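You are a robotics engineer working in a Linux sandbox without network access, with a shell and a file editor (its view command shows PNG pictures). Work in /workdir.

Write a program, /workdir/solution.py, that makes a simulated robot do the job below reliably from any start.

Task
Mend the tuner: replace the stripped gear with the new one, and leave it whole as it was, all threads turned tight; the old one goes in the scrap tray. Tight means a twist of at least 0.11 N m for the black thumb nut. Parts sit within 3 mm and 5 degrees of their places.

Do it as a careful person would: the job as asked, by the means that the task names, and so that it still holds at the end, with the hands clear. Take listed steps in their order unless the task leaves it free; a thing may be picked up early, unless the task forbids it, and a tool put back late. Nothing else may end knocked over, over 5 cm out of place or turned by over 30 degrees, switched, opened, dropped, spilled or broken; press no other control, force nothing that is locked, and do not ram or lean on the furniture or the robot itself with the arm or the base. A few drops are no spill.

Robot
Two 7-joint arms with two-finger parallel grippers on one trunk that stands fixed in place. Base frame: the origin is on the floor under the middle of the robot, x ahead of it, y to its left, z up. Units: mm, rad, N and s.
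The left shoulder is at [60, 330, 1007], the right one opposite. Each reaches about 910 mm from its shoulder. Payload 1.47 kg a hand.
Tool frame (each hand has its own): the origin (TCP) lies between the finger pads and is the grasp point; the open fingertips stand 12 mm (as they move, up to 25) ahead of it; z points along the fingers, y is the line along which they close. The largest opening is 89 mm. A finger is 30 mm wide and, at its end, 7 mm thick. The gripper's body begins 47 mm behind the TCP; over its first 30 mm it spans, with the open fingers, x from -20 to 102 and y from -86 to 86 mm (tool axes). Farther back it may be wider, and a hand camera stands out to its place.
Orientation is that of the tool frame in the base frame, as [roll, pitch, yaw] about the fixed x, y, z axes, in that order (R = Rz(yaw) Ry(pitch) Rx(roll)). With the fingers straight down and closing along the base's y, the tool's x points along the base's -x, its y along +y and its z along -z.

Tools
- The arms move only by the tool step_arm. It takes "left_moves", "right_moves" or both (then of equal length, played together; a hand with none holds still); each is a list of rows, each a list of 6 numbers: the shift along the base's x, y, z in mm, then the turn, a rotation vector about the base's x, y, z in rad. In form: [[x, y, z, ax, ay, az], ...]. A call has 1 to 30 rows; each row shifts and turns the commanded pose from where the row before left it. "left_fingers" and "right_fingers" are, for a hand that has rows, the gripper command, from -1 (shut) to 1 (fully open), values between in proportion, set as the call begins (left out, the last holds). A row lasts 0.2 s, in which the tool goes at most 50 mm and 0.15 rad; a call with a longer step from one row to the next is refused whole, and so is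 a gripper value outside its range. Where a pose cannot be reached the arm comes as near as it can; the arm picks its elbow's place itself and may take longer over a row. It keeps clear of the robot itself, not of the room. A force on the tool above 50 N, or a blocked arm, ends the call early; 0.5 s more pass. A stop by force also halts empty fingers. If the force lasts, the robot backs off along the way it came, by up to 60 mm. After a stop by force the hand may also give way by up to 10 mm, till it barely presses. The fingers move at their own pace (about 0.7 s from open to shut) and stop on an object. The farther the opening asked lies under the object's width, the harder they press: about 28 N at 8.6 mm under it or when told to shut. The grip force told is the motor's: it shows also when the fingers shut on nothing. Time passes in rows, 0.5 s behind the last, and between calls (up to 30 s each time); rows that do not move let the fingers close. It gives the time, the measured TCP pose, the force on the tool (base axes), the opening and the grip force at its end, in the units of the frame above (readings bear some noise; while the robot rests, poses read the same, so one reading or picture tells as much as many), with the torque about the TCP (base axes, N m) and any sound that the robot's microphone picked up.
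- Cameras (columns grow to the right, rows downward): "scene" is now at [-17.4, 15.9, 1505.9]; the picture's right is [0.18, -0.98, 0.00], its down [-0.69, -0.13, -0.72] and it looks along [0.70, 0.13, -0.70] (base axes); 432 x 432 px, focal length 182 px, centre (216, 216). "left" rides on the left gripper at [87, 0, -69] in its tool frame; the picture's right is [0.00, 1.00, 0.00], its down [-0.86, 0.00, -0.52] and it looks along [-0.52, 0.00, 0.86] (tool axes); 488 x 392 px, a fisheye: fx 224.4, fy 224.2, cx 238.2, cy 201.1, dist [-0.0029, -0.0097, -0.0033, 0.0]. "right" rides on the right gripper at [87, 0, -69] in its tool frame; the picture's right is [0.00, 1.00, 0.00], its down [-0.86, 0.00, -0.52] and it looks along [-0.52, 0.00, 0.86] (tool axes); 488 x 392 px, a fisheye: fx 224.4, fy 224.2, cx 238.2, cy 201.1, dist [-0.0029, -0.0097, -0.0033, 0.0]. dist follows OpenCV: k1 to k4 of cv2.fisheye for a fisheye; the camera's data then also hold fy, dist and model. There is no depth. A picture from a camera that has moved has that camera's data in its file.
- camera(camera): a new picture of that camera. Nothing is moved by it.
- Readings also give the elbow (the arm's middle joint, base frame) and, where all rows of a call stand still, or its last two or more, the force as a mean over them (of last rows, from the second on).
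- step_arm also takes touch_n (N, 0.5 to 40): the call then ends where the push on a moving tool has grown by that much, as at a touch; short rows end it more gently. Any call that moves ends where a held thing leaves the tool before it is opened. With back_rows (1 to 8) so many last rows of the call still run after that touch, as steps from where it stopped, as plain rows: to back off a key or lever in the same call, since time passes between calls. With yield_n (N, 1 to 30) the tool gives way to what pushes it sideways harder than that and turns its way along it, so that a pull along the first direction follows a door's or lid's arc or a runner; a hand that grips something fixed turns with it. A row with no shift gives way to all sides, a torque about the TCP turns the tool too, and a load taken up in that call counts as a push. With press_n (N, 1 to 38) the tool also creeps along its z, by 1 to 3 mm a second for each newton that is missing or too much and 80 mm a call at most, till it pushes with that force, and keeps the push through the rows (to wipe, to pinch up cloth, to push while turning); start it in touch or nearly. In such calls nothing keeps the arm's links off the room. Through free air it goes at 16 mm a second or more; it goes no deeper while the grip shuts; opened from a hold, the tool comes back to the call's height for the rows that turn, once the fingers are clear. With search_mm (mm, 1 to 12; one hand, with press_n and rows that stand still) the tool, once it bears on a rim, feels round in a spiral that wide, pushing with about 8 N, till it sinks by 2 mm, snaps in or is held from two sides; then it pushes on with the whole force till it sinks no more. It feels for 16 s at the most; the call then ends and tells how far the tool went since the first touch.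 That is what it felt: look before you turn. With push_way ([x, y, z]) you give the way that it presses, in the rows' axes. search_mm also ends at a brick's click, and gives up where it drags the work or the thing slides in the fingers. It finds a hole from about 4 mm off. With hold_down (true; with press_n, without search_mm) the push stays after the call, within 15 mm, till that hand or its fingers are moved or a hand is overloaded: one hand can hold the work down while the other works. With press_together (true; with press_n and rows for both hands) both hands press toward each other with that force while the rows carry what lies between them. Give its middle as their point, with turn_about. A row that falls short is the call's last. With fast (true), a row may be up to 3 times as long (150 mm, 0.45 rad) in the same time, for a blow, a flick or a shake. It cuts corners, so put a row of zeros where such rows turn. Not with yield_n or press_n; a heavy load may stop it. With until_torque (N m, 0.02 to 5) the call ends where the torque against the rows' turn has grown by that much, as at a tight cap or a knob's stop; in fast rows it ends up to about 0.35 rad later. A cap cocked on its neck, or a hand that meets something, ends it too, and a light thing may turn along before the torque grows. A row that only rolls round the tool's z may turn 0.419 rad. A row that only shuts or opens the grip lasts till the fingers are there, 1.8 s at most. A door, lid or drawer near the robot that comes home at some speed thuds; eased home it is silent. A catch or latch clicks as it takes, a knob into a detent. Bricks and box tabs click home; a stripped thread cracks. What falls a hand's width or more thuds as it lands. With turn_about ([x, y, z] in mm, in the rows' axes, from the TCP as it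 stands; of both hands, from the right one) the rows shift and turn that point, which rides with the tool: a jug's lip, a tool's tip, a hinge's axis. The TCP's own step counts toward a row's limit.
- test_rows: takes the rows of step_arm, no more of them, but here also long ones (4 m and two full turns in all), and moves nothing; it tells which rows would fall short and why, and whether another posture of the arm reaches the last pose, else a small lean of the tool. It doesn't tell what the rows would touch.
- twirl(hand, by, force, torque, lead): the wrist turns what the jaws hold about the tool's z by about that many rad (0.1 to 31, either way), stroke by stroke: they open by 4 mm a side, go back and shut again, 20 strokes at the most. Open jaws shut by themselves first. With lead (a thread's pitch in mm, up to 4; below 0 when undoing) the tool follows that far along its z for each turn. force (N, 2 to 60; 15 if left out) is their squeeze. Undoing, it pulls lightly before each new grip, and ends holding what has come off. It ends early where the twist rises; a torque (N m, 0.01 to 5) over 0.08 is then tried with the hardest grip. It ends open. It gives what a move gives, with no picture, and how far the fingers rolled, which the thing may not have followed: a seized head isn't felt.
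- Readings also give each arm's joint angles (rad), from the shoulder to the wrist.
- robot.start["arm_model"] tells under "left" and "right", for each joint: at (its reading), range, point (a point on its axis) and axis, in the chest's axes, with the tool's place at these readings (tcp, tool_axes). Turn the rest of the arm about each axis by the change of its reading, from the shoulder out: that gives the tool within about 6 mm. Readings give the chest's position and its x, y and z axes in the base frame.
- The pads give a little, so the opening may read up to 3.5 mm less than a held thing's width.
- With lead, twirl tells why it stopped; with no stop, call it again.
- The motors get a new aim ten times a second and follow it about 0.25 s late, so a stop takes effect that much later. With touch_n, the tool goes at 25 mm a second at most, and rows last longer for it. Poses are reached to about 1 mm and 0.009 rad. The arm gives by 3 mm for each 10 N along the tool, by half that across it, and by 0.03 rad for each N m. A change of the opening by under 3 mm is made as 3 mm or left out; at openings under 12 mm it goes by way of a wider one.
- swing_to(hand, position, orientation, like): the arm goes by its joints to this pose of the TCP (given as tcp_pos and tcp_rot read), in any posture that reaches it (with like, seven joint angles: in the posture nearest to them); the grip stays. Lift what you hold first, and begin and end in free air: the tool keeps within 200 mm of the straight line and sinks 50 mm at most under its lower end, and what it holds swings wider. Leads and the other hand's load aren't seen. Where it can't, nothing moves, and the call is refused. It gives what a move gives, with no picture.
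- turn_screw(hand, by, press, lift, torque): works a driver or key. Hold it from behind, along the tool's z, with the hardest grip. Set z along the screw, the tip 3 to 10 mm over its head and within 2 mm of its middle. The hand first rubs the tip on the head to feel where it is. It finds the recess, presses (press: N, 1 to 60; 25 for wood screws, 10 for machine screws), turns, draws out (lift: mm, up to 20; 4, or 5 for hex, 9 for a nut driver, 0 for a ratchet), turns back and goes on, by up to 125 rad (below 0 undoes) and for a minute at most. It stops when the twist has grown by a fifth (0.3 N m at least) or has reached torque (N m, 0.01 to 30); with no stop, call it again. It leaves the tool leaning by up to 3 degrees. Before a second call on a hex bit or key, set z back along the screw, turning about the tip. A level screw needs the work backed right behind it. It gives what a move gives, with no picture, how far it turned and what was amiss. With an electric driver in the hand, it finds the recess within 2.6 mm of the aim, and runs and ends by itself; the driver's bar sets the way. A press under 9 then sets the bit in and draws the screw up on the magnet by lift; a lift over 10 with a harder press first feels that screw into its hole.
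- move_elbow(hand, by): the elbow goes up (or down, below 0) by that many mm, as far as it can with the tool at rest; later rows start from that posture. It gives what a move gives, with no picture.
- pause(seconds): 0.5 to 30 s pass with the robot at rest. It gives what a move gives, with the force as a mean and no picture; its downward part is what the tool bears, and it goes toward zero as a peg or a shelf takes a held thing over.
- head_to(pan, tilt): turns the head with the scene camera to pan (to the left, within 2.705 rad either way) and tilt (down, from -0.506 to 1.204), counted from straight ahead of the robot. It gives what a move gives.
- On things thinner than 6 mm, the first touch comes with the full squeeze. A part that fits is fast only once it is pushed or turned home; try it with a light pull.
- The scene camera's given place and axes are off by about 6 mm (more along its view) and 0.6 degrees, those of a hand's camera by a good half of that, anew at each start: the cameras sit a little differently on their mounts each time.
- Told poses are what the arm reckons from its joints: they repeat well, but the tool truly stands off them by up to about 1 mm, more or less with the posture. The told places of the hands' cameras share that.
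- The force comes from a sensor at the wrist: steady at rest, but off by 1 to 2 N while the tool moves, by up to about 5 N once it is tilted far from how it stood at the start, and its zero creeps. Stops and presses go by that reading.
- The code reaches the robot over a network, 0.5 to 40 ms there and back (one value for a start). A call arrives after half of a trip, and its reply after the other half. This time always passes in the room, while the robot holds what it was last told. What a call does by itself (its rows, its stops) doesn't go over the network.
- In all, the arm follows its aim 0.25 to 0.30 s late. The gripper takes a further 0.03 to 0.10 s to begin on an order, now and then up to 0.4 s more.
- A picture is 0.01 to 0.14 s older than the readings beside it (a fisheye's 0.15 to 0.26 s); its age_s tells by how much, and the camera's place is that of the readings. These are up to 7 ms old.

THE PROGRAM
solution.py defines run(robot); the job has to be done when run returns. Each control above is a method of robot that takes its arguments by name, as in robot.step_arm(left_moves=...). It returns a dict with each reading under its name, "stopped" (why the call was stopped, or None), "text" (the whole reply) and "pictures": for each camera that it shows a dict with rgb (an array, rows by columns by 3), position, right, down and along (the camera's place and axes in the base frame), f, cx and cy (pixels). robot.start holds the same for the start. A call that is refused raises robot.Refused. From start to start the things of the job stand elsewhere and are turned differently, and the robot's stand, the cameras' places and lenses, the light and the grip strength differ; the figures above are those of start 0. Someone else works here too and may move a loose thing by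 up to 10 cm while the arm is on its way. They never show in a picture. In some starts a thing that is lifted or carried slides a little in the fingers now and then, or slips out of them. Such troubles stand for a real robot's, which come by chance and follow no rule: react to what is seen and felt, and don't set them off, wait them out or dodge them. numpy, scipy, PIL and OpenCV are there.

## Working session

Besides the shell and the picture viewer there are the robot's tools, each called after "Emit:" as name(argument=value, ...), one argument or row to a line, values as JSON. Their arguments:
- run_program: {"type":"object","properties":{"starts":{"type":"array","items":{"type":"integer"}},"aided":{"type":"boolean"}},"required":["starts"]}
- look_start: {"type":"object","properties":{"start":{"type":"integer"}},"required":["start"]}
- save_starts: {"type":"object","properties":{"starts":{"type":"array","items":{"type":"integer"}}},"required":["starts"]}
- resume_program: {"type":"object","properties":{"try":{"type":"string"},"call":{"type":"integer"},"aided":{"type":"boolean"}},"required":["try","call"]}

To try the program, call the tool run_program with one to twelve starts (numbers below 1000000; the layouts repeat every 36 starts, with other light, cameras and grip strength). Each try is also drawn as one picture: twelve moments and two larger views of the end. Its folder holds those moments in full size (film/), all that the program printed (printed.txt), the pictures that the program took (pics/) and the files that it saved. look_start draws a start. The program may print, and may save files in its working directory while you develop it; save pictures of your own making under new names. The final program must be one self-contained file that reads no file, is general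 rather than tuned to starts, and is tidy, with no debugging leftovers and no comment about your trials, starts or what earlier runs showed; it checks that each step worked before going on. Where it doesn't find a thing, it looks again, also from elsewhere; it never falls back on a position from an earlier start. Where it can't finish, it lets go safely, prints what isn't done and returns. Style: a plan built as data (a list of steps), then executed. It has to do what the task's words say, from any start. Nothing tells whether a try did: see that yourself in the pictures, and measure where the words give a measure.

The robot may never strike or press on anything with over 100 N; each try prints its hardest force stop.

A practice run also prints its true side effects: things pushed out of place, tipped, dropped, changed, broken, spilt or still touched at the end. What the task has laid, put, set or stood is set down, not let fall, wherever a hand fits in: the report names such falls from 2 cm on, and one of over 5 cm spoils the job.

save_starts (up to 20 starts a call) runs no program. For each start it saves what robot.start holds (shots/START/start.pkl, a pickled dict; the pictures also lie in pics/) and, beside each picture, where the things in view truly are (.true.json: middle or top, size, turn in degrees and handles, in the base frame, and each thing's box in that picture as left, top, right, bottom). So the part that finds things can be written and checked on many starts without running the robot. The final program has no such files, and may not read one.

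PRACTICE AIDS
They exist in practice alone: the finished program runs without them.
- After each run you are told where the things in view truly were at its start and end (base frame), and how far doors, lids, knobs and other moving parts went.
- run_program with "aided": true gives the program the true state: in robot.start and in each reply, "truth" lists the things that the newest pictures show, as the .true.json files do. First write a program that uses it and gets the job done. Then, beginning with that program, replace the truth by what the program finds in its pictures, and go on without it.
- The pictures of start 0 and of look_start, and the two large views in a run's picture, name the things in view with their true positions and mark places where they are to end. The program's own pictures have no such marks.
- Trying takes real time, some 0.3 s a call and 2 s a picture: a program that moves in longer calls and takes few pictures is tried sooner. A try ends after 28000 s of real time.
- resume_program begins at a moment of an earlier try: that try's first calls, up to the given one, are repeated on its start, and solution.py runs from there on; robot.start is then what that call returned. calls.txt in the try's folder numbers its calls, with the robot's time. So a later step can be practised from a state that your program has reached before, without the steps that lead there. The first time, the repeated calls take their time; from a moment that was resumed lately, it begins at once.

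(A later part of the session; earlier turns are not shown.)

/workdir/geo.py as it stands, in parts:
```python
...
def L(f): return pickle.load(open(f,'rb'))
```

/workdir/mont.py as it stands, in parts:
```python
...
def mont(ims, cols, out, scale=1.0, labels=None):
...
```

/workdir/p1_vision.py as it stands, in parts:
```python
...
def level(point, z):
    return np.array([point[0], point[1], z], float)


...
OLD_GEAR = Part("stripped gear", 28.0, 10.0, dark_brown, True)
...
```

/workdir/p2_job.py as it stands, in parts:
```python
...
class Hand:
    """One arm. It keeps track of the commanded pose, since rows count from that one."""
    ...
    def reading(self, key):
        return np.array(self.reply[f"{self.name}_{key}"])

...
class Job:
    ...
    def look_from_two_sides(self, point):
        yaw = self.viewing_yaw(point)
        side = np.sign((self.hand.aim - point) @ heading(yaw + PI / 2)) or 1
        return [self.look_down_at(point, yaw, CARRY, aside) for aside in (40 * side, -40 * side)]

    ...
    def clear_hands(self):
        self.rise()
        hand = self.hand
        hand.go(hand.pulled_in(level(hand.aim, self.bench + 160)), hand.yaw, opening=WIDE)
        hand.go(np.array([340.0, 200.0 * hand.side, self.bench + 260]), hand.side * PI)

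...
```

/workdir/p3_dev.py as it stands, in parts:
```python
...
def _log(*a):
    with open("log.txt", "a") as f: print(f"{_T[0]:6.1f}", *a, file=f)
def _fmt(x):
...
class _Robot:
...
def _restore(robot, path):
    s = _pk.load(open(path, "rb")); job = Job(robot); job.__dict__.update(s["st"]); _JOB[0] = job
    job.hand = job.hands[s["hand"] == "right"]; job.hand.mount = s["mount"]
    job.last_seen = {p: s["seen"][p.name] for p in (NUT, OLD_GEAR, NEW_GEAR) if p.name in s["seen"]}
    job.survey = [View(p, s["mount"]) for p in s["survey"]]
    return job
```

```bash
cd /workdir && cat p1_vision.py
```

```text
"""Mends the tuner: thumb nut off, stripped gear into the scrap tray, new gear on, nut on and tight.

Lengths are in mm and angles in rad, in the base frame. One hand does the work, guided by its own camera.
"""
import itertools
from dataclasses import dataclass

import cv2
import numpy as np
from scipy import ndimage, optimize, spatial
from scipy.spatial.transform import Rotation as Rot

PI = np.pi
UP = np.array([0.0, 0.0, 1.0])

# Heights of the tuner in its block, and of the tray, over the bench.
PLATE_TOP, GEAR_SEAT, NUT_SEAT, NUT_CATCH, STUD_TOP = 37.0, 40.0, 50.0, 55.0, 57.0
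TRAY_FLOOR, TRAY_RIM = 4.0, 22.0
TRAY_SIZE = np.array([90.0, 120.0])
TEETH, TOOTH_DEPTH, HUB_HEIGHT = 20, 2.0, 2.0
HOLE_TO_TEETH = 0.035       # from the middle of a tooth gap to the normal of the square hole's side
LEAD = 0.8 / (2 * PI)       # the nut's travel per rad
THREAD = 6 * 2 * PI         # the nut's turn from first catch to seat
TIGHT, TIGHT_ENOUGH = 0.16, 0.125   # N m: the aim, and what will do where the fingers slip first
FLAT = 2 * PI / 12          # the nut's turn from one of its flats to the next
TUNER_WEIGHT = 1.4

# The gripper and the arm.
FINGER_AHEAD = 24.0
FINGER_WIDTH, FINGER_THICKNESS = 30.0, 7.0
WIDE, SHUT = 89.0, 0.0
CAMERA_OUT = 87.0
WRIST_BEHIND, WRIST_REACH = 247.0, 712.0
WRIST_ROLL = (0.55, 5.75)   # the hand's yaw, counted from the line from its shoulder
TIP_GAP = 1.5               # left between the fingertips and what lies under them
STAND_OFF = 65.0            # from a thing that is looked at to the TCP
CARRY = 90.0                # TCP height over the bench at which a held part clears the stud


class Trouble(Exception):
    """A step did not go as it should."""


def require(condition, trouble):
    if not condition:
        raise Trouble(trouble)


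# ---------------------------------------------------------------- geometry

def heading(yaw):
    return np.array([np.cos(yaw), np.sin(yaw), 0.0])


def level(point, z):
    return np.array([point[0], point[1], z], float)


def apart(a, b):
    """Level distance."""
    return np.linalg.norm((np.asarray(a) - b)[..., :2], axis=-1)


def wrap(angle, period=2 * PI):
    return (angle + period / 2) % period - period / 2


def along_across(points, origin, yaw):
    return (points - origin) @ heading(yaw), (points - origin) @ heading(yaw + PI / 2)


def posed(yaw, lean=0.0):
    """A turn by lean about the y axis and then by yaw about the vertical."""
    return Rot.from_euler("ZY", [yaw, lean])


def attitude(yaw, lean=0.0):
    """The tool pointing down, its camera behind the yaw's heading; lean swings the fingers to that side."""
    return posed(yaw, lean + PI)


def lattice(centre, half, pitch):
    """A level square of points; the first index runs along x."""
    steps = np.arange(-round(half / pitch), round(half / pitch) + 1) * pitch
    return centre + steps[:, None, None] * heading(0) + steps[None, :, None] * heading(PI / 2)


def ramp(values, low, high):
    return np.clip((values - low) / (high - low), 0, 1)


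def blur(image, sigma):
    return cv2.GaussianBlur(np.asarray(image, np.float32), (0, 0), sigma)


def ring_mean(values, inner, outer, pitch):
    off = apart(lattice(np.zeros(3), outer, pitch), np.zeros(3))
    kernel = ((off >= inner) & (off <= outer)).astype(np.float32)
    return cv2.filter2D(np.asarray(values, np.float32), -1, kernel / kernel.sum(), borderType=cv2.BORDER_CONSTANT)


def peak(values):
    """Index of the greatest value, to a fraction of a step."""
    index = np.array(np.unravel_index(np.argmax(values), values.shape))
    fine = index.astype(float)
    for axis, step in enumerate(np.eye(values.ndim, dtype=int)):
        if 0 < index[axis] < values.shape[axis] - 1:
            a, b, c = (values[tuple(index + k * step)] for k in (-1, 0, 1))
            fine[axis] += 0.5 * (a - c) / min(a - 2 * b + c, -1e-9)
    return fine


def best_places(scores, points, least, spacing):
    """The points at which scores has a local maximum of least or more, the best first."""
    scores = blur(scores, 1)
    tops = (scores == ndimage.maximum_filter(scores, spacing)) & (scores >= least)
    return list(points[tops][np.argsort(-scores[tops])])


def climb(score, start, steps):
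    """The values near start at which score is greatest, and that score."""
    start, steps = np.array(start, float), np.array(steps, float)
    simplex = np.vstack([np.zeros(len(start)), np.eye(len(start))])
    best = optimize.minimize(lambda x: -score(start + x * steps), simplex[0], method="Nelder-Mead",
                             options=dict(initial_simplex=simplex, xatol=0.05, fatol=1e-3))
    return start + best.x * steps, -best.fun


# ---------------------------------------------------------------- pictures

class View:
    """One picture and its camera. The mount holds the camera's error: shift, turn and share of focal length."""

    def __init__(self, picture, mount=np.zeros(7), opening=WIDE):
        self.picture, self.opening = picture, opening
        self.rgb = np.asarray(picture["rgb"], np.float32)
        self.fisheye = picture.get("model") == "fisheye"
        self.middle = np.array([picture["cx"], picture["cy"]])
        self.told = Rot.from_matrix(np.array([picture[axis] for axis in ("right", "down", "along")]).T)
        self.set_mount(mount)
        colours = self.rgb[self.shows(np.indices(self.rgb.shape[1::-1]).T)]
        light = colours.sum(-1)
        low, high = np.percentile(light, [80, 95])
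        self.white = np.median(colours[(light >= low) & (light <= high)], axis=0) + 1

    def set_mount(self, mount):
        self.position = np.array(self.picture["position"]) + self.told.apply(np.array(mount[:3]))
        self.axes = (self.told * Rot.from_rotvec(np.array(mount[3:6]))).as_matrix()
        self.focal = np.array([self.picture["f"], self.picture.get("fy", self.picture["f"])]) * (1 + mount[6])

    def bend(self, angle):
        return 1 + sum(k * angle ** (2 * i + 2) for i, k in enumerate(self.picture["dist"]))

    def project(self, points):
        local = (points - self.position) @ self.axes
        if not self.fisheye:
            return self.middle + self.focal * local[..., :2] / np.maximum(local[..., 2:], 1e-3)
        off = np.linalg.norm(local[..., :2], axis=-1, keepdims=True) + 1e-9
        angle = np.minimum(np.arctan2(off, local[..., 2:]), 1.5)
        return self.middle + self.focal * angle * self.bend(angle) * local[..., :2] / off

    def on_level(self, pixels, z):
        """Where the rays through these pixels of a hand's camera meet the height z."""
        flat = (pixels - self.middle) / self.focal
        off = np.linalg.norm(flat, axis=-1, keepdims=True) + 1e-9
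        angle = off
        for _ in range(4):
            angle = off / self.bend(angle)
        rays = np.concatenate([np.sin(angle) * flat / off, np.cos(angle)], -1) @ self.axes.T
        return self.position + rays * (z - self.position[2]) / rays[..., 2:]

    def shows(self, pixels):
        """Which pixels show the room, and not the lens's rim or the gripper."""
        inside = ((pixels > 1) & (pixels < np.array(self.rgb.shape[1::-1]) - 2)).all(-1)
        if self.fisheye:
            across, down = np.moveaxis((pixels - self.middle) / self.focal, -1, 0)
            past_pads = abs(across) - self.opening / 270
            fingers = (down > 0.05) & (past_pads > -0.07) & (past_pads < 0.12 + 1.3 * down)
            inside &= (np.hypot(across, down) < 1.0) & (down < 0.52) & ~fingers
        return inside

    def shades(self, points):
        """Red, green and blue at a grid of points, as shares of the bench's, and where they are seen."""
        pixels = self.project(points).astype(np.float32)
        colour = cv2.remap(self.rgb, pixels, None, cv2.INTER_CUBIC, borderMode=cv2.BORDER_REPLICATE)
        return np.moveaxis(np.clip(colour, 0, 255) / self.white, -1, 0), self.shows(pixels)

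    def bare(self, points):
        """Where the bare bench is seen, lit or in shadow."""
        rgb, seen = self.shades(points)
        red, green, blue = (blur(channel, 1) for channel in rgb)
        return seen & (green > 0.35) & (red < 1.25 * green) & (red > 0.85 * green) & (blue > 0.7 * green)


def find_bench_height(views, centre, heights):
    """The height at which the views, laid flat, look most alike."""
    scores = np.zeros(len(heights))
    for k, z in enumerate(heights):
        laid = [view.shades(lattice(level(centre, z), 320, 4)) for view in views]
        laid = [(blur(np.minimum(rgb[2], 1), 0.7) - blur(np.minimum(rgb[2], 1), 4), seen) for rgb, seen in laid]
        for (a, seen_a), (b, seen_b) in itertools.combinations(laid, 2):
            both = seen_a & seen_b
            scores[k] += (a * b)[both].sum() / np.sqrt(((a * a)[both].sum() + 10) * ((b * b)[both].sum() + 10))
    return np.interp(peak(scores)[0], np.arange(len(heights)), heights)


def grain_matches(views, centre, reach, pitch=0.7, half=15):
    """Pairs of pixels that show the same bit of the bench's grain: view, view, pixel, pixel."""
    points = lattice(centre, 220, pitch)
    grains, masks = [], []
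    for view in views:
        (_, green, blue), _ = view.shades(points)
        grain = np.log(green + blue + 0.1)
        grains.append(blur(grain, 1) - blur(grain, 4))
        steep = apart(points, view.position) < 1.3 * (view.position[2] - centre[2])
        masks.append(ndimage.minimum_filter(ndimage.median_filter(view.bare(points), 5) & steep, 2 * half + 7))
    span = half + int(reach / pitch)
    found = []
    for i, j in itertools.combinations(range(len(views)), 2):
        for r, c in itertools.product(range(span, len(points) - span, half + 5), repeat=2):
            if masks[i][r, c] and masks[j][r, c]:
                score = cv2.matchTemplate(grains[j][r - span:r + span + 1, c - span:c + span + 1],
                                          grains[i][r - half:r + half + 1, c - half:c + half + 1], cv2.TM_CCOEFF_NORMED)
                if score.max() > 0.55:
                    shift = np.append(peak(score) - (span - half), 0) * pitch
                    found.append((i, j, *views[i].project(points[r, c]), *views[j].project(points[r, c] + shift)))
    return np.array(found).reshape(-1, 6)


def calibrate(views, centre, mount, reaches):
    """The mount with which all views agree on the grain of a bench at centre's height."""
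    unit = np.array([1, 1, 1, 0.01, 0.01, 0.01, 0.01])
    leeway = np.r_[30, 30, 30, 3, 3, 3, 1, np.ones(3 * len(views))]

    def misfit(x):
        ends = np.zeros((2, len(found), 3))
        for k, view in enumerate(views):
            view.set_mount(x[:7] * unit)
            view.position += x[7 + 3 * k:10 + 3 * k]
            for side in range(2):
                rows = found[:, side] == k
                ends[side, rows] = view.on_level(found[rows, 2 + 2 * side:4 + 2 * side], centre[2])
        return (ends[0] - ends[1])[:, :2]

    def weighted(x):
        return np.r_[(misfit(x) * weights[:, None]).ravel(), 0.5 * x / leeway]

    for reach in reaches:
        for view in views:
            view.set_mount(mount)
        found = grain_matches(views, centre, reach)
        require(len(found) >= 60, "the bench shows too little grain to calibrate the camera")
        x = np.r_[mount / unit, np.zeros(3 * len(views))]
        weights = np.ones(len(found))
        for scale in (reach / 4, reach / 8, 0.6, 0.4):
            error = np.linalg.norm(misfit(x), axis=1)
            weights = 1 / (1 + (error / max(scale, np.percentile(error, 30))) ** 2)
            x = optimize.least_squares(weighted, x).x
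        require(np.median(np.linalg.norm(misfit(x), axis=1)) < 0.6, "the views disagree on the bench's grain")
        mount = x[:7] * unit
    for view in views:
        view.set_mount(mount)
    return mount


# ---------------------------------------------------------------- the tuner and the tray

def tuner_guesses(views, centre, half=380, pitch=2.5):
    """Places that show a dark middle on a bright plate on a brown block, the likeliest first."""
    total = 0
    for view in views:
        (top_red, _, _), _ = view.shades(lattice(centre + NUT_SEAT * UP, half, pitch))
        (red, green, blue), seen = view.shades(lattice(centre + PLATE_TOP * UP, half, pitch))
        brown = ramp(red / (blue + 0.05), 1.15, 1.5) * ramp(red, 0.15, 0.3) * ramp(green / (blue + 0.05), 0.9, 1.1)
        dark = ring_mean(ramp(top_red, 0.75, 0.45), 0, 9, pitch)
        bright = ring_mean(ramp(blue, 0.45, 0.8) * (1 - brown), 14, 24, pitch)
        alone = ring_mean(view.bare(lattice(centre + 20 * UP, half, pitch)), 70, 90, pitch)
        total = total + dark * bright * alone * ring_mean(brown * seen, 29, 37, pitch) ** 2
    return best_places(total, lattice(centre, half, pitch), 0.005, 31)


def off_plate(a, b):
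    """Distance outside the plate's edge; a runs from the stud toward the worm, b along the worm."""
    a, b = abs(a - 3.5) - 20, abs(b) - 20
    return np.hypot(np.maximum(a, 0), np.maximum(b, 0)) + np.minimum(np.maximum(a, b), 0) - 4


def whole_tuner(a, b):
    worm = (abs(a - 20) < 5) & (abs(b) < 11)
    shaft = (abs(a - 20) < 2.5) & (b < -12)
    return ((off_plate(a, b) < 0) & (np.hypot(a, b) > 14) & ~worm) | shaft


def plate_edge(a, b):
    off = off_plate(a, b)
    return -off * np.exp(-off ** 2 / 2) * ((a < 11) | ((a > 25.5) & (abs(b) < 12)))


def match_pattern(view, stud, pattern, reach, yaws, pitch, size=32):
    """Stud and yaw at which a light-and-dark pattern at the plate's height fits best, and how well."""
    (_, _, blue), _ = view.shades(lattice(stud + PLATE_TOP * UP, size + reach, pitch))
    offsets = lattice(np.zeros(3), size, pitch)
    scores = np.array([cv2.matchTemplate(blue.astype(np.float32), blur(pattern(*along_across(offsets, 0, yaw)), 0.7),
                                         cv2.TM_CCOEFF_NORMED) for yaw in yaws])
    turn, *shift = peak(scores)
    place = stud + np.append(np.array(shift) - (scores.shape[1] - 1) / 2, 0) * pitch
    return place, np.interp(turn, np.arange(len(yaws)), yaws), scores.max()


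def match_tuner(view, guess):
    return match_pattern(view, guess, whole_tuner, 60, np.arange(-PI, PI, PI / 36), 1.0)


def match_plate(view, stud, yaw):
    return match_pattern(view, stud, plate_edge, 7, yaw + np.linspace(-0.12, 0.12, 17), 0.25)


def tuner_heights(a, b):
    """How high the tuner and its block stand over the bench, without gear and nut."""
    boxes = [(0, 0, 54, 40, 9.0), (0, 0, 37, 40, PLATE_TOP), (20, 0, 7, 25, NUT_SEAT), (20, -38, 4, 16, NUT_SEAT),
             (20, -66, 14, 17, NUT_SEAT), (0, 0, 4, 4, STUD_TOP)]
    return np.max([top * ((abs(a - a0) < da) & (abs(b - b0) < db)) for a0, b0, da, db, top in boxes], axis=0)


def tray_red(red, green, blue):
    return (red > 0.15) * ramp(red / (green + 0.03), 1.7, 2.1) * ramp(green / (blue + 0.02), 1.35, 1.15)


def tray_inset(points, tray):
    return (TRAY_SIZE / 2 - abs(np.stack(along_across(points, *tray), -1))).min(-1)


def find_tray(views, centre, half=380, pitch=2.0):
    """The red tray's middle and the heading of its short side, or None."""
    points = lattice(centre + (TRAY_RIM - 4) * UP, half, pitch)
    votes, counts = 0, 0.3
    for view in views:
        rgb, seen = view.shades(points)
        votes += seen * tray_red(*rgb)
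        counts += seen
    red = ndimage.binary_closing(votes / counts > 0.3, iterations=3)
    trays = []
    for outline in cv2.findContours(red.astype(np.uint8), cv2.RETR_EXTERNAL, cv2.CHAIN_APPROX_SIMPLE)[0]:
        corners = cv2.boxPoints(cv2.minAreaRect(outline))[:, ::-1] * pitch
        sides = sorted((corners[1] - corners[0], corners[2] - corners[1]), key=np.linalg.norm)
        misfit = abs(np.linalg.norm(sides, axis=1) - TRAY_SIZE).sum()
        if misfit < 30 and cv2.contourArea(outline) * pitch ** 2 > 0.6 * TRAY_SIZE.prod():
            trays.append((misfit, level(points[0, 0, :2] + corners.mean(0), centre[2]), np.arctan2(*sides[0][::-1])))
    return min(trays, key=lambda tray: tray[0])[1:] if trays else None


def tray_is_at(view, tray):
    """Whether a view that may show only some of the tray has it where it was."""
    points = lattice(tray[0] + (TRAY_RIM - 4) * UP, 170, 2.0)
    rgb, seen = view.shades(points)
    red, inside = seen & (tray_red(*rgb) > 0.3), seen & (tray_inset(points, tray) > 0)
    return (red & inside).sum() > 0.65 * (red | inside).sum()


def drill_base(views, centre, pitch=5.0):
    """Points of the bench that the drill's green base covers; its table hangs over them."""
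    points = lattice(centre + 20 * UP, 400, pitch)
    votes = 0
    for view in views:
        (red, green, blue), seen = view.shades(points)
        votes += seen & (green > 1.25 * red) & (green > 0.12) & (green > 0.9 * blue)
    return points[ndimage.binary_opening(votes > 0, iterations=2)] - 20 * UP


# ---------------------------------------------------------------- the loose parts

def black(red, green, blue):
    return ramp(red, 0.5, 0.35) * ramp(red - blue, 0.12, 0.06) * ramp(green - red, 0.08, 0.04)


def dark_brown(red, green, blue):
    return ramp(red, 0.68, 0.55) * ramp(red / (blue + 0.03), 1.2, 1.5) * ramp(green / (red + 0.02), 0.4, 0.5) \
        * ramp(green / (red + 0.02), 0.85, 0.75)


def brass(red, green, blue):
    return ramp(green / (blue + 0.03), 1.25, 1.7) * ramp(green / (red + 0.02), 0.62, 0.75) * ramp(red / (green + 0.02), 0.85, 0.95)


@dataclass(frozen=True)
class Part:
    name: str
    width: float
    height: float
    colour: callable
    toothed: bool = False
    hole: float = 0.0       # the side of a square hole that shows well

    def slices(self, swell):
        """The part's outline at nine heights, about its middle."""
        turn = np.linspace(0, 2 * PI, 6 * TEETH, endpoint=False)
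        gaps = ramp(np.cos(TEETH * (turn + HOLE_TO_TEETH)), -0.6, 0.6)
        radius = self.width / 2 + swell - self.toothed * TOOTH_DEPTH * gaps
        heights = np.linspace(0, self.height - self.toothed * HUB_HEIGHT, 9) - self.height / 2
        return np.stack(np.broadcast_arrays(radius * np.cos(turn), radius * np.sin(turn), heights[:, None]), -1)

    def mouth(self):
        """The corners of the hole in the part's top."""
        return np.array([[(1, 1, 1), (-1, 1, 1), (-1, -1, 1), (1, -1, 1)]]) * [self.hole, self.hole, self.height] / 2

    def spins(self):
        """Turns about its axis in which the part looks different, in steps of a sixth of a tooth."""
        return np.arange(6 * TEETH // 4 if self.hole else 6 if self.toothed else 1) * 2 * PI / TEETH / 6

    def under(self, tilt):
        """How far the part reaches under its middle."""
        return self.width / 2 * abs(np.sin(tilt)) + self.height / 2 * abs(np.cos(tilt))


NUT = Part("thumb nut", 18.0, 8.0, black)
OLD_GEAR = Part("stripped gear", 28.0, 10.0, dark_brown, True)
NEW_GEAR = Part("new gear", 28.0, 10.0, brass, True, 8.2)


@dataclass
class Pose:
    """How a part lies: flat with a side of its hole toward yaw, or with its axis tilted toward yaw."""
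    middle: np.ndarray
    yaw: float
    tilt: float
    fit: float


class Outline:
    """Tells how well a part's outline explains the edges in one view."""

    def __init__(self, view, part, near):
        self.view, self.part = view, part
        half = int((part.width / 2 + 16) * view.focal[0] / np.linalg.norm(near - view.position)) + 4
        middle = view.project(near).round()
        self.size, self.corner = 2 * half + 1, middle - half
        self.colour = cv2.getRectSubPix(view.rgb, (self.size, self.size), tuple(middle))
        self.mean = blur(self.colour, 2)
        self.spread = (blur(self.colour ** 2, 2) - self.mean ** 2).sum(-1) + 60
        self.likeness = part.colour(*np.moveaxis(self.colour / view.white, -1, 0))

    def cover(self, shapes, middle, turn):
        canvas = np.zeros((4 * self.size, 4 * self.size), np.uint8)
        pixels = (self.view.project(shapes @ turn.as_matrix().T + middle) - self.corner) * 4 + 1.5
        for outline in (pixels * 16).round().astype(np.int32):
            cv2.fillPoly(canvas, [outline], 255, shift=4)
        return blur(cv2.resize(canvas, (self.size, self.size), interpolation=cv2.INTER_AREA), 0.7) / 255

    def explains(self, cover):
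        mean = blur(cover, 2)
        spread = blur(cover ** 2, 2) - mean ** 2
        joint = blur(self.colour * cover[..., None], 2) - self.mean * mean[..., None]
        return ((joint ** 2).sum(-1) / self.spread).sum() / (spread.sum() + 1)

    def score(self, middle, turn, swell=-0.2):
        features = [self.part.slices(np.clip(swell, -0.8, 0.5))] + [self.part.mouth()] * bool(self.part.hole)
        return np.mean([self.explains(self.cover(shapes, middle, turn)) for shapes in features])

    def overlap(self, middle, turn):
        cover = self.cover(self.part.slices(0), middle, turn)
        return 2 * (cover * self.likeness).sum() / (cover.sum() + self.likeness.sum() + 1)


def part_guesses(view, part, centre, half=300, pitch=1.5):
    """Places at centre's height that show a spot of the part's colour and size, the likeliest first."""
    points = lattice(centre, half, pitch)
    rgb, seen = view.shades(points)
    likeness = part.colour(*rgb)
    radius = part.width / 2
    score = ring_mean(likeness * seen, 0, radius - 1, pitch) - ring_mean(likeness, radius + 5, radius + 11, pitch)
    if part.hole:
        light = rgb[0] + rgb[1]
        dark_middle = 1 - ring_mean(light, 0, 3, pitch) / (ring_mean(light, 7, 11, pitch) + 0.1)
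        score = np.maximum(score, dark_middle * ring_mean(seen * ramp(light, 1.5, 1.8), 7, 11, pitch) ** 4)
    on_bench = ring_mean(view.bare(points), 20, 80, pitch) > 0.25
    return best_places(score * on_bench * (apart(points, centre) < half - 25), points, 0.3, 15)


def fit_flat(views, part, near):
    """The pose of a part that lies flat with its middle at near's height."""
    outlines = [Outline(view, part, near) for view in views]

    def score(x):
        return np.mean([outline.score(level(x, near[2]), posed(x[2]), x[3]) for outline in outlines])

    x = max(((*point[:2], 0, -0.2) for point in lattice(near, 4.5, 1.5).reshape(-1, 3)), key=score)
    x = max(((*point[:2], spin, -0.2) for point in lattice(level(x, 0), 1, 1).reshape(-1, 3) for spin in part.spins()), key=score)
    x, fit = climb(score, x, (0.7, 0.7, 0.04, -0.3))
    return Pose(level(x, near[2]), x[2], 0.0, fit)


def fit_level(views, part, starts):
    """The pose of a part that lies level at any height, from the best of these middles and spins."""
    outlines = [Outline(view, part, np.mean(starts, axis=0)[:3]) for view in views]

    def score(x):
        return np.mean([outline.score(x[:3], posed(x[3]), x[4]) for outline in outlines])

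    x, fit = climb(score, max(((*start, -0.2) for start in starts), key=score), (0.5, 0.5, 2, 0.03, -0.3))
    return Pose(x[:3], x[3], 0.0, fit)


def fit_tilted(views, part, near):
    """The pose of a part that may lie in any way."""
    outlines = [Outline(view, part, near) for view in views]

    def score(x):
        return np.mean([outline.score(x[:3], posed(x[3], x[4]) * posed(x[5])) for outline in outlines])

    def overlap(x):
        return np.mean([outline.overlap(x[:3], posed(x[3], x[4])) for outline in outlines])

    turns = [(yaw, tilt) for tilt in (0.5, 1.0, PI / 2) for yaw in np.arange(12) * PI / 6]
    starts = sorted(((*near, *turn) for turn in turns), key=overlap)[-3:]
    fits = []
    for start in starts:
        x, _ = climb(overlap, start, (2, 2, 3, 0.3, 0.3))
        x = max(((*x, spin) for spin in part.spins()), key=score)
        fits.append(climb(score, x, (0.7, 0.7, 1, 0.1, 0.1, 0.04)))
    x, fit = max(fits, key=lambda found: found[1])
    return Pose(x[:3], x[3], wrap(x[4], PI), fit)


def find_part(views, part, guess):
    """The pose of the part that the first view shows at guess, on the bench or above it."""
    pixel = views[0].project(guess)
    ray = np.array([views[0].on_level(pixel, guess[2] + rise) for rise in np.arange(0, 62, 2.0)])
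    disc = lattice(np.zeros(3), part.width / 2 + 3, 1.5)
    weight = np.where(apart(disc, np.zeros(3)) < part.width / 2, 1, -0.5)
    near = max(ray, key=lambda point: sum((part.colour(*view.shades(point + disc)[0]) * weight).sum() for view in views))
    if near[2] < guess[2] + 7:
        pose = fit_flat(views, part, guess)
    else:
        pose = fit_flat(views, part, near)
    raised = fit_level(views, part, [(*pose.middle, pose.yaw)])
    if abs(raised.middle[2] - guess[2]) > 2.5:
        pose = raised
    if pose.fit < 0.6:
        tilted = fit_tilted(views, part, near)
        if tilted.fit > pose.fit + 0.05 and abs(tilted.tilt) > 0.15:
            return tilted
    return pose
```

```bash
cd /workdir && cat p3_dev.py build.sh showfind.py dig.py; ls runs/022_start8 | head -70
```

```text
# ================= development hooks =================
import pickle as _pk, sys as _sys, time as _time, traceback as _tb
np.set_printoptions(suppress=True, precision=2, linewidth=200)
_LOG = []; _N = [0]; _TR = {}; _JOB = [None]; _T = [0.0]
def _log(*a):
    with open("log.txt", "a") as f: print(f"{_T[0]:6.1f}", *a, file=f)
def _fmt(x):
    if isinstance(x, (float, np.floating)): return f"{x:.2f}"
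    if isinstance(x, np.ndarray): return str(x) if x.size < 12 else f"<{x.shape}>"
    if isinstance(x, (list, tuple)): return "(" + ", ".join(_fmt(y) for y in x[:5]) + ")"
    if isinstance(x, Part): return x.name
    if isinstance(x, Pose): return f"Pose[{x.middle} yaw {np.degrees(x.yaw):.1f} tilt {x.tilt:.2f} fit {x.fit:.2f}]"
    if isinstance(x, View): return f"v{getattr(x, 'n', '?')}"
    if isinstance(x, (Job, Hand)) or callable(x): return ""
    return str(x)
def _trace(owner, name, args=True):
    f = owner[name] if isinstance(owner, dict) else getattr(owner, name)
    def g(*a, **k):
        r = f(*a, **k)
        _log(name, *([_fmt(x) for x in a] if args else []), "->", _fmt(r * [1, 1, 1, 100, 100, 100, 100] if name == "calibrate" else r))
        return r
    if isinstance(owner, dict): owner[name] = g
    else: setattr(owner, name, g)
for _n in ("find_bench_height", "tuner_guesses", "find_tray", "calibrate", "match_tuner", "match_plate"): _trace(globals(), _n, False)
for _n in ("find_part", "part_guesses", "fit_flat"): _trace(globals(), _n)
_trace(globals(), "tray_is_at", False)
_ta = Job.twist_after
def _ta2(s, t):
    r = _ta(s, t); _log(f"twist {t:.2f} undone {s.undone:.2f} -> {r:.3f}"); return r
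Job.twist_after = _ta2
_gn = Job.grip_nut
def _gn2(s, y):
    _gn(s, y); _log(f"#{s.robot.calls} grip_nut undone {s.undone:.1f} tcp {s.hand.position} open {s.hand.opening} grasp {s.hand.reading('grasp_force')} F {s.hand.reading('ft_force')} unloaded {s.unloaded}")
Job.grip_nut = _gn2
_nl = Job.nut_lifts_free
def _nl2(s):
    r = _nl(s); _log("lift F", s.hand.reading("ft_force"), s.unloaded, s.hand.position, r); return r
Job.nut_lifts_free = _nl2
for _n in ("free_spot", "choose_grip", "seen_in_hand", "lower_onto_stud", "feel_for_hole", "nut_lifts_free", "shift_bench", "wind_up", "break_nut_loose", "feel_top"): _trace(Job, _n)
_SHORT = {"black thumb nut": "nut", "stripped gear": "old", "new gear": "new", "scrap tray inside": "tray", "open gear tuner": "tuner"}
class _Robot:
    def __init__(s, r): s._r = r; s.start = r.start; s.Refused = r.Refused; s.calls = 0
    def __getattr__(s, k):
        def call(**a):
            r = getattr(s._r, k)(**a); s.calls += 1; _T[0] = r.get("clock", _T[0]); s.last = r
            if r.get("stopped"): _log(f"#{s.calls} STOP", r["stopped"][:110], *[(r[h + "_tcp_pos"], r[h + "_ft_force"], r[h + "_moment"]) for h in ("left", "right") if h + "_moves" in a])
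            for l in r["text"].split("\n") if k != "camera" else []:
                if l and not l.startswith(("left", "right", "chest", "head", "clock", "stopped")): _log(f"#{s.calls} TEXT", l[:200])
            return r
        return call
_look = Hand.look
def _look2(s):
    v = _look(s); _N[0] += 1; v.n = _N[0]; tr = {_SHORT[t["name"]]: t for t in s.robot.last.get("truth") or [] if t["name"] in _SHORT}; _TR.update(tr)
    who = "/".join(_sys._getframe(k).f_code.co_name for k in (2, 1))
    _pk.dump(dict(pic=v.picture, mount=s.mount.copy(), opening=s.opening, pos=s.position, rot=s.reading("tcp_rot"), known=dict(_TR), who=who, stud=_JOB[0].stud, yaw=_JOB[0].worm_yaw), open(f"v{v.n:03d}.pkl", "wb"))
    g = _JOB[0].grip; ex = ""
    if g and (t := tr.get({"thumb nut": "nut", "stripped gear": "old", "new gear": "new"}[g.part.name])):
        ex = f"HELD {s.turn.inv().apply(np.array(t['centre']) - s.position)} tilt {t['tilt']} twist {np.degrees(wrap(np.radians(t['yaw']) - s.measured_angles()[0], PI / 2)):.1f}"
    now = {k: (t.get("centre", t.get("top")), t["yaw"], t.get("tilt")) for k, t in tr.items()}
    ch = {k: x for k, x in now.items() if _LAST.get(k) != x}; _LAST.update(now)
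    _log(f"#{s.robot.calls} v{v.n} {who} tcp {s.position} yaw {s.yaw:.2f} open {s.opening}", ex, str(ch).replace(".0", "").replace("'", "") if ch else "")
    return v
_LAST = {}
Hand.look = _look2
_attempt = attempt
def attempt(job, what, actions):
    _JOB[0] = job; _log(f"#{job.robot.calls} ==== {what}")
    if job.hand and not job.grip and what.startswith(("take the thumb", "put", "seat", "screw")):
        st = {k: v for k, v in job.__dict__.items() if k not in ("robot", "hands", "hand", "grip", "last_seen", "survey")}
        _pk.dump(dict(st=st, hand=job.hand.name, mount=job.hand.mount, seen={p.name: x for p, x in job.last_seen.items()}, survey=[v.picture for v in job.survey]), open(f"state{job.robot.calls:03d}.pk", "wb"))
    def wrapped(f):
        def g(j):
            try: f(j)
            except Trouble as t: _log("TROUBLE", t, "@", "/".join(x.name for x in _tb.extract_tb(t.__traceback__)[1:] if x.name not in ("g", "require"))); raise
            except Exception: _log("TROUBLE", _tb.format_exc()); raise
        return g
    return _attempt(job, what, [wrapped(f) for f in actions])
_run = run
def run(robot):
    t = _time.time()
    try: _run(_Robot(robot))
    except Exception: _log(_tb.format_exc()); print(_tb.format_exc()[-600:])
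    print(f"t={_T[0]:.0f} real={_time.time() - t:.0f}")

def _restore(robot, path):
    s = _pk.load(open(path, "rb")); job = Job(robot); job.__dict__.update(s["st"]); _JOB[0] = job
    job.hand = job.hands[s["hand"] == "right"]; job.hand.mount = s["mount"]
    job.last_seen = {p: s["seen"][p.name] for p in (NUT, OLD_GEAR, NEW_GEAR) if p.name in s["seen"]}
    job.survey = [View(p, s["mount"]) for p in s["survey"]]
    return job
#!/bin/bash
cd /workdir
cat p1_vision.py p2_job.py > main.py
if [ "$1" = final ]; then cp main.py solution.py; else cat main.py p3_dev.py $2 > solution.py; fi
python -c "import solution" && wc -l solution.py
import sys,re
from geo import *; from mont import mont
def views_after(run, marker, n=2):
    out=[]; on=False
    for l in open(run+'/log.txt'):
        if marker in l: on=True
        m=re.search(r'#\d+ v(\d+) ',l)
        if on and m: out.append(int(m.group(1)))
    return out[:n]
if __name__=='__main__':
    ims=[]; o=[]
    for s in sys.argv[3:]:
        for n in views_after(s,sys.argv[1]):
            d=L(f'{s}/v{n:03d}.pkl'); c=np.array(d['known'][sys.argv[2]]['centre'])+[0,0,4]
            ims.append(cv2.resize(d['pic']['rgb'][:,:,::-1],(400,321))); o.append(ortho(d['pic'],c,30,0.15))
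    rows=[]
    for k in range(0,len(ims),4): rows+=ims[k:k+4]+o[k:k+4]
    mont(rows,4,'v/a.png',1.0)
import sys,re
def digest(run, start="==== seat the new", end=None):
    on=False; tw=[]
    for l in open(run+'/log.txt'):
        l=l.rstrip()
        if start in l: on=True
        if not on: continue
        if end and end in l: break
        m=re.search(r'twist (\S+) undone (\S+) -> (\S+)',l)
        if m: tw.append((m.group(2),m.group(3)[1:4])); continue
        if tw: print('   twists from',tw[0][0],' '.join(t[1] for t in tw)); tw=[]
        if any(k in l for k in ('part_guesses','grip_nut','get the hand clear','tray_is_at','nut_lifts_free ','find_tray ->','wind_up','free_spot')): continue
        if 'fit_flat (v' in l and l.split('fit_flat')[1].split(')')[0].count('v')==2: continue
        if re.search(r'v\d+ ',l) and '_look2' in l and 'HELD' not in l and '{' not in l: continue
        l=re.sub(r'stopped in row \d+ \(\w+ hand\): ','',l); l=re.sub(r'changed by as much as was asked; the commanded pose now[^(]*','',l)
        l=l.replace('/_look2','').replace('Pose[','').replace('tilt 0.00 ',''); l=re.sub(r' +',' ',l); l=re.sub(r'(\.\d)\d',r'\1',l) if 'fit' not in l and 'seen' not in l and 'STOP' not in l and 'match' not in l else l
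        if 'fit_flat' in l or 'find_part' in l: l=re.sub(r' \[[^\]]*\] ->',' ->',l)
        print(l[:220])
if __name__=='__main__': digest(*sys.argv[1:])
calls.txt
film
film.png
log.txt
pics
printed.txt
solution.py
state038.pk
state104.pk
state115.pk
state161.pk
state173.pk
state185.pk
state194.pk
state203.pk
v001.pkl
v002.pkl
v003.pkl
v004.pkl
v005.pkl
v006.pkl
v007.pkl
v008.pkl
v009.pkl
v010.pkl
v011.pkl
v012.pkl
v013.pkl
v014.pkl
v015.pkl
v016.pkl
v017.pkl
v018.pkl
v019.pkl
v020.pkl
v021.pkl
v022.pkl
v023.pkl
v024.pkl
v025.pkl
v026.pkl
v027.pkl
v028.pkl
v029.pkl
v030.pkl
v031.pkl
v032.pkl
v033.pkl
v034.pkl
v035.pkl
v036.pkl
v037.pkl
v038.pkl
v039.pkl
v040.pkl
v041.pkl
v042.pkl
v043.pkl
v044.pkl
v045.pkl
v046.pkl
v047.pkl
```

```bash
cd /workdir && cat geo.py mont.py && python - <<'E'
from geo import *; from mont import mont
ims=[]
for n in (22,23,26,27,32,33):
    d=L(f'runs/022_start8/v{n:03d}.pkl'); ims.append(d['pic']['rgb'][:,:,::-1].copy())
mont(ims,3,'v/a.png',1.0)
E
```

```text
import numpy as np, cv2, pickle
def project(p,X):
    X=np.asarray(X,float); d=X-np.array(p['position'])
    x=d@np.array(p['right']); y=d@np.array(p['down']); z=d@np.array(p['along'])
    if p.get('model')=='fisheye':
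        r=np.hypot(x,y)+1e-12; th=np.arctan2(r,z); k=p['dist']
        td=th*(1+k[0]*th**2+k[1]*th**4+k[2]*th**6+k[3]*th**8)
        return np.stack([p['cx']+p['f']*td*x/r,p['cy']+p['fy']*td*y/r],-1)
    return np.stack([p['cx']+p['f']*x/z,p['cy']+p['f']*y/z],-1)
def ray(p,uv):
    uv=np.asarray(uv,float)
    a=(uv[...,0]-p['cx'])/p['f']; b=(uv[...,1]-p['cy'])/p.get('fy',p['f'])
    if p.get('model')=='fisheye':
        td=np.hypot(a,b)+1e-12; th=td.copy(); k=p['dist']
        for _ in range(8): th=td/(1+k[0]*th**2+k[1]*th**4+k[2]*th**6+k[3]*th**8)
        v=np.stack([np.sin(th)*a/td,np.sin(th)*b/td,np.cos(th)],-1)
    else:
        v=np.stack([a,b,np.ones_like(a)],-1); v/=np.linalg.norm(v,axis=-1,keepdims=True)
    return v@np.array([p['right'],p['down'],p['along']])
def ortho(p,c,half,res,yaw=0,ex=None,ey=None):
    n=int(2*half/res); g=(np.arange(n)-(n-1)/2)*res
    if ex is None:
        ex=np.array([np.cos(yaw),np.sin(yaw),0]); ey=np.array([np.sin(yaw),-np.cos(yaw),0])
    X=np.array(c,float)+g[None,:,None]*np.array(ex)+g[:,None,None]*np.array(ey)
    uv=project(p,X).astype(np.float32)
    return cv2.remap(p['rgb'],uv[...,0],uv[...,1],cv2.INTER_CUBIC)[:,:,::-1].copy()
def grid(im,half,res,step=5):
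    im=im.copy(); n=im.shape[0]; o=im.copy()
    for k in range(-int(half//step),int(half//step)+1):
        q=int(round((n-1)/2+k*step/res))
        col=(0,255,0) if k==0 else (255,255,0)
        cv2.line(o,(q,0),(q,n),col,1); cv2.line(o,(0,q),(n,q),col,1)
        if k%2==0:
            cv2.putText(im,str(k*step),(q+2,12),0,0.4,(0,0,255),1); cv2.putText(im,str(-k*step),(2,q-2),0,0.4,(0,0,255),1)
            cv2.putText(o,str(k*step),(q+2,12),0,0.4,(0,0,255),1); cv2.putText(o,str(-k*step),(2,q-2),0,0.4,(0,0,255),1)
    return cv2.addWeighted(im,0.7,o,0.3,0)
def L(f): return pickle.load(open(f,'rb'))
import sys, cv2, numpy as np
def mont(ims, cols, out, scale=1.0, labels=None):
    ims=[cv2.resize(i,None,fx=scale,fy=scale,interpolation=cv2.INTER_CUBIC if scale>1 else cv2.INTER_AREA) for i in ims]
    h=max(i.shape[0] for i in ims); w=max(i.shape[1] for i in ims)
    rows=(len(ims)+cols-1)//cols
    M=np.zeros((rows*h,cols*w,3),np.uint8)
    for k,i in enumerate(ims):
        if i.ndim==2: i=np.dstack([i]*3)
        r,c=divmod(k,cols); M[r*h:r*h+i.shape[0],c*w:c*w+i.shape[1]]=i
        if labels: cv2.putText(M,str(labels[k]),(c*w+3,r*h+14),0,0.5,(0,255,0),1)
    cv2.imwrite(out,M)
if __name__=='__main__':
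    out=sys.argv[1]; cols=int(sys.argv[2]); sc=float(sys.argv[3]); fs=sys.argv[4:]
    mont([cv2.imread(f) for f in fs],cols,out,sc,[f.split('/')[-1][:-4] for f in fs])
```

View /workdir/v/a.png

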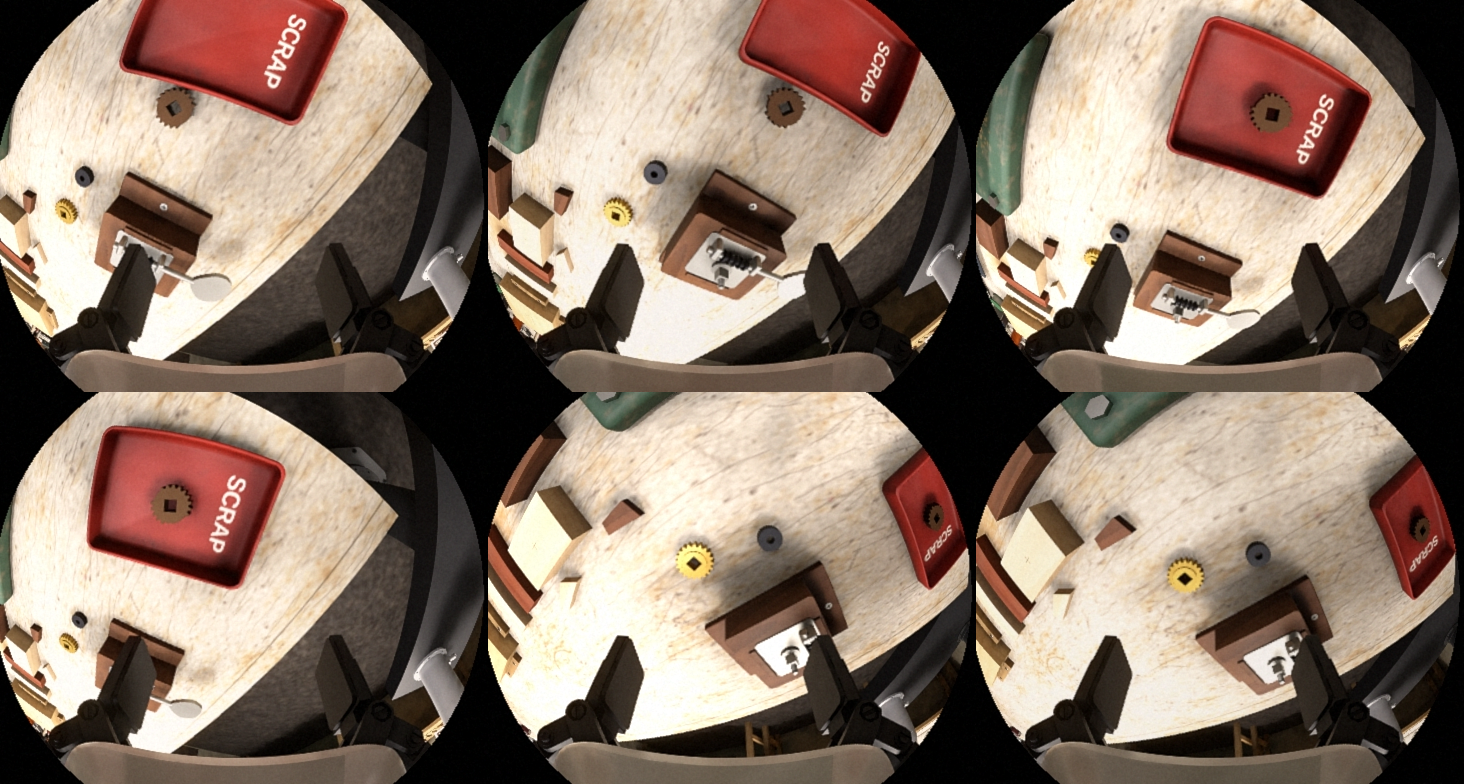

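```bash
cd /workdir && awk '$1>=326' runs/022_start8/log.txt | grep -v part_guesses | cut -c1-260 | head -50; sed -n '185,195p;210,216p' runs/022_start8/calls.txt | cut -c1-300
```

```text
 326.2 #184 v41 look_down_at/_look2 tcp [698.1 -87.4 950.5] yaw -4.52 open 88.9  
 326.2 fit_flat (v40, v41) stripped gear [ 823.92 -113.53  865.2 ] -> Pose[[ 819.96 -111.92  865.2 ] yaw 10.8 tilt 0.00 fit 0.39]
 326.2 find_part (v40, v41) stripped gear [ 823.92 -113.53  865.2 ] -> Pose[[ 785.87 -134.02  919.97] yaw 49.7 tilt 0.66 fit 0.51]
 326.2 fit_flat (v40, v41) stripped gear [ 777.42 -118.03  865.2 ] -> Pose[[ 779.94 -118.24  865.2 ] yaw 6.5 tilt 0.00 fit 0.33]
 326.2 find_part (v40, v41) stripped gear [ 777.42 -118.03  865.2 ] -> Pose[[ 778.72 -119.59  866.02] yaw 308.3 tilt 1.22 fit 0.59]
 326.2 fit_flat (v41, v40) stripped gear [ 822.42 -112.03  865.2 ] -> Pose[[ 819.96 -111.92  865.2 ] yaw 10.8 tilt 0.00 fit 0.39]
 326.2 find_part (v41, v40) stripped gear [ 822.42 -112.03  865.2 ] -> Pose[[ 785.17 -135.47  921.99] yaw 50.1 tilt 0.67 fit 0.50]
 326.2 TROUBLE the stripped gear is out of reach @ take_old_gear/pick_up/choose_grip
 326.2 #184 ==== get the hand clear
 330.2 #185 ==== put the stripped gear in the scrap tray
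 333.8 #187 v42 look_down_at/_look2 tcp [ 429.  -216.3  969.5] yaw -2.84 open 88.9  
 333.8 find_tray -> ([ 519.84 -187.49  860.2 ], 0.98)
 335.8 #189 v43 measure_tuner/_look2 tcp [578.1 -99.7 950.3] yaw -2.36 open 88.9  
 335.8 match_plate -> ([634.77 -43.26 860.2 ], -2.36, 0.33)
 344.0 feel_top  -> 43.40
 347.3 TROUBLE the hand did not get where it was sent @ take_old_gear/pick_up/find/look_from_two_sides/look_down_at/travel/go
 347.3 #193 ==== get the hand clear
 348.1 #194 ==== put the stripped gear in the scrap tray
 351.1 #196 v44 look_down_at/_look2 tcp [ 428.6 -215.9  970.5] yaw -2.84 open 88.9  
 351.1 find_tray -> ([ 520.46 -187.57  860.2 ], 0.98)
 353.1 #198 v45 measure_tuner/_look2 tcp [578.2 -99.8 950.7] yaw -2.36 open 88.9  
 353.1 match_plate -> ([635.43 -43.28 860.2 ], -2.35, 0.35)
 361.2 feel_top  -> 42.30
 364.8 TROUBLE the hand did not get where it was sent @ take_old_gear/pick_up/find/look_from_two_sides/look_down_at/travel/go
 364.8 #202 ==== get the hand clear
 365.6 #203 ==== put the stripped gear in the scrap tray
 368.7 #205 v46 look_down_at/_look2 tcp [ 429.7 -215.9  970.3] yaw -2.84 open 88.9  
 368.7 find_tray -> ([ 520.23 -187.42  860.2 ], 0.98)
 370.7 #207 v47 measure_tuner/_look2 tcp [ 579.4 -100.2  950.4] yaw -2.35 open 88.9  
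 370.7 match_plate -> ([635.35 -42.95 860.2 ], -2.35, 0.35)
 378.9 feel_top  -> 43.60
 382.5 TROUBLE the hand did not get where it was sent @ take_old_gear/pick_up/find/look_from_two_sides/look_down_at/travel/go
 382.5 #211 ==== get the hand clear
 383.2 #212 ==== let go
 384.0 TROUBLE the hand did not get where it was sent @ give_up/clear_hands/go
185 330.2 s step_arm
186 333.8 s step_arm
187 333.8 s camera
188 335.8 s step_arm
189 335.8 s camera
190 337.4 s step_arm
191 342.6 s step_arm
192 344.0 s step_arm
193 347.3 s step_arm
194 348.1 s step_arm
195 351.1 s step_arm
210 378.9 s step_arm
211 382.5 s step_arm
212 383.2 s step_arm
213 384.0 s step_arm
```

```bash
cd /workdir && cat >> p3_dev.py <<'E'

_mv = Hand.move
def _mv2(s, point, yaw=None, lean=0.0, *a, **k):
    y0 = s.yaw; r = _mv(s, point, yaw, lean, *a, **k)
    if not r and not s.reply["stopped"]:
        _log("SHORT", point, "got", s.position, f"yaw {y0:.2f} ->", _fmt(yaw), f"got {s.yaw:.2f} lean {lean:.2f} got {s.lean:.2f}", s.reading("joint angles"), s.reading("elbow"))
    return r
Hand.move = _mv2
E
cat > x1.py <<'E'

def run(robot):
    r = _Robot(robot); job = _restore(r, "/workdir/runs/022_start8/state185.pk")
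    try:
        job.look_from_two_sides(level(job.last_seen[OLD_GEAR], 865))
    except Trouble as t: print(t); print(r.last["text"])
    try:
        job.clear_hands()
    except Trouble as t: print(t); print(r.last["text"])
    print(open("log.txt").read())
    print(robot.start.get("arm_model"))
E
./build.sh dev x1.py
```

```text
1471 solution.py
```

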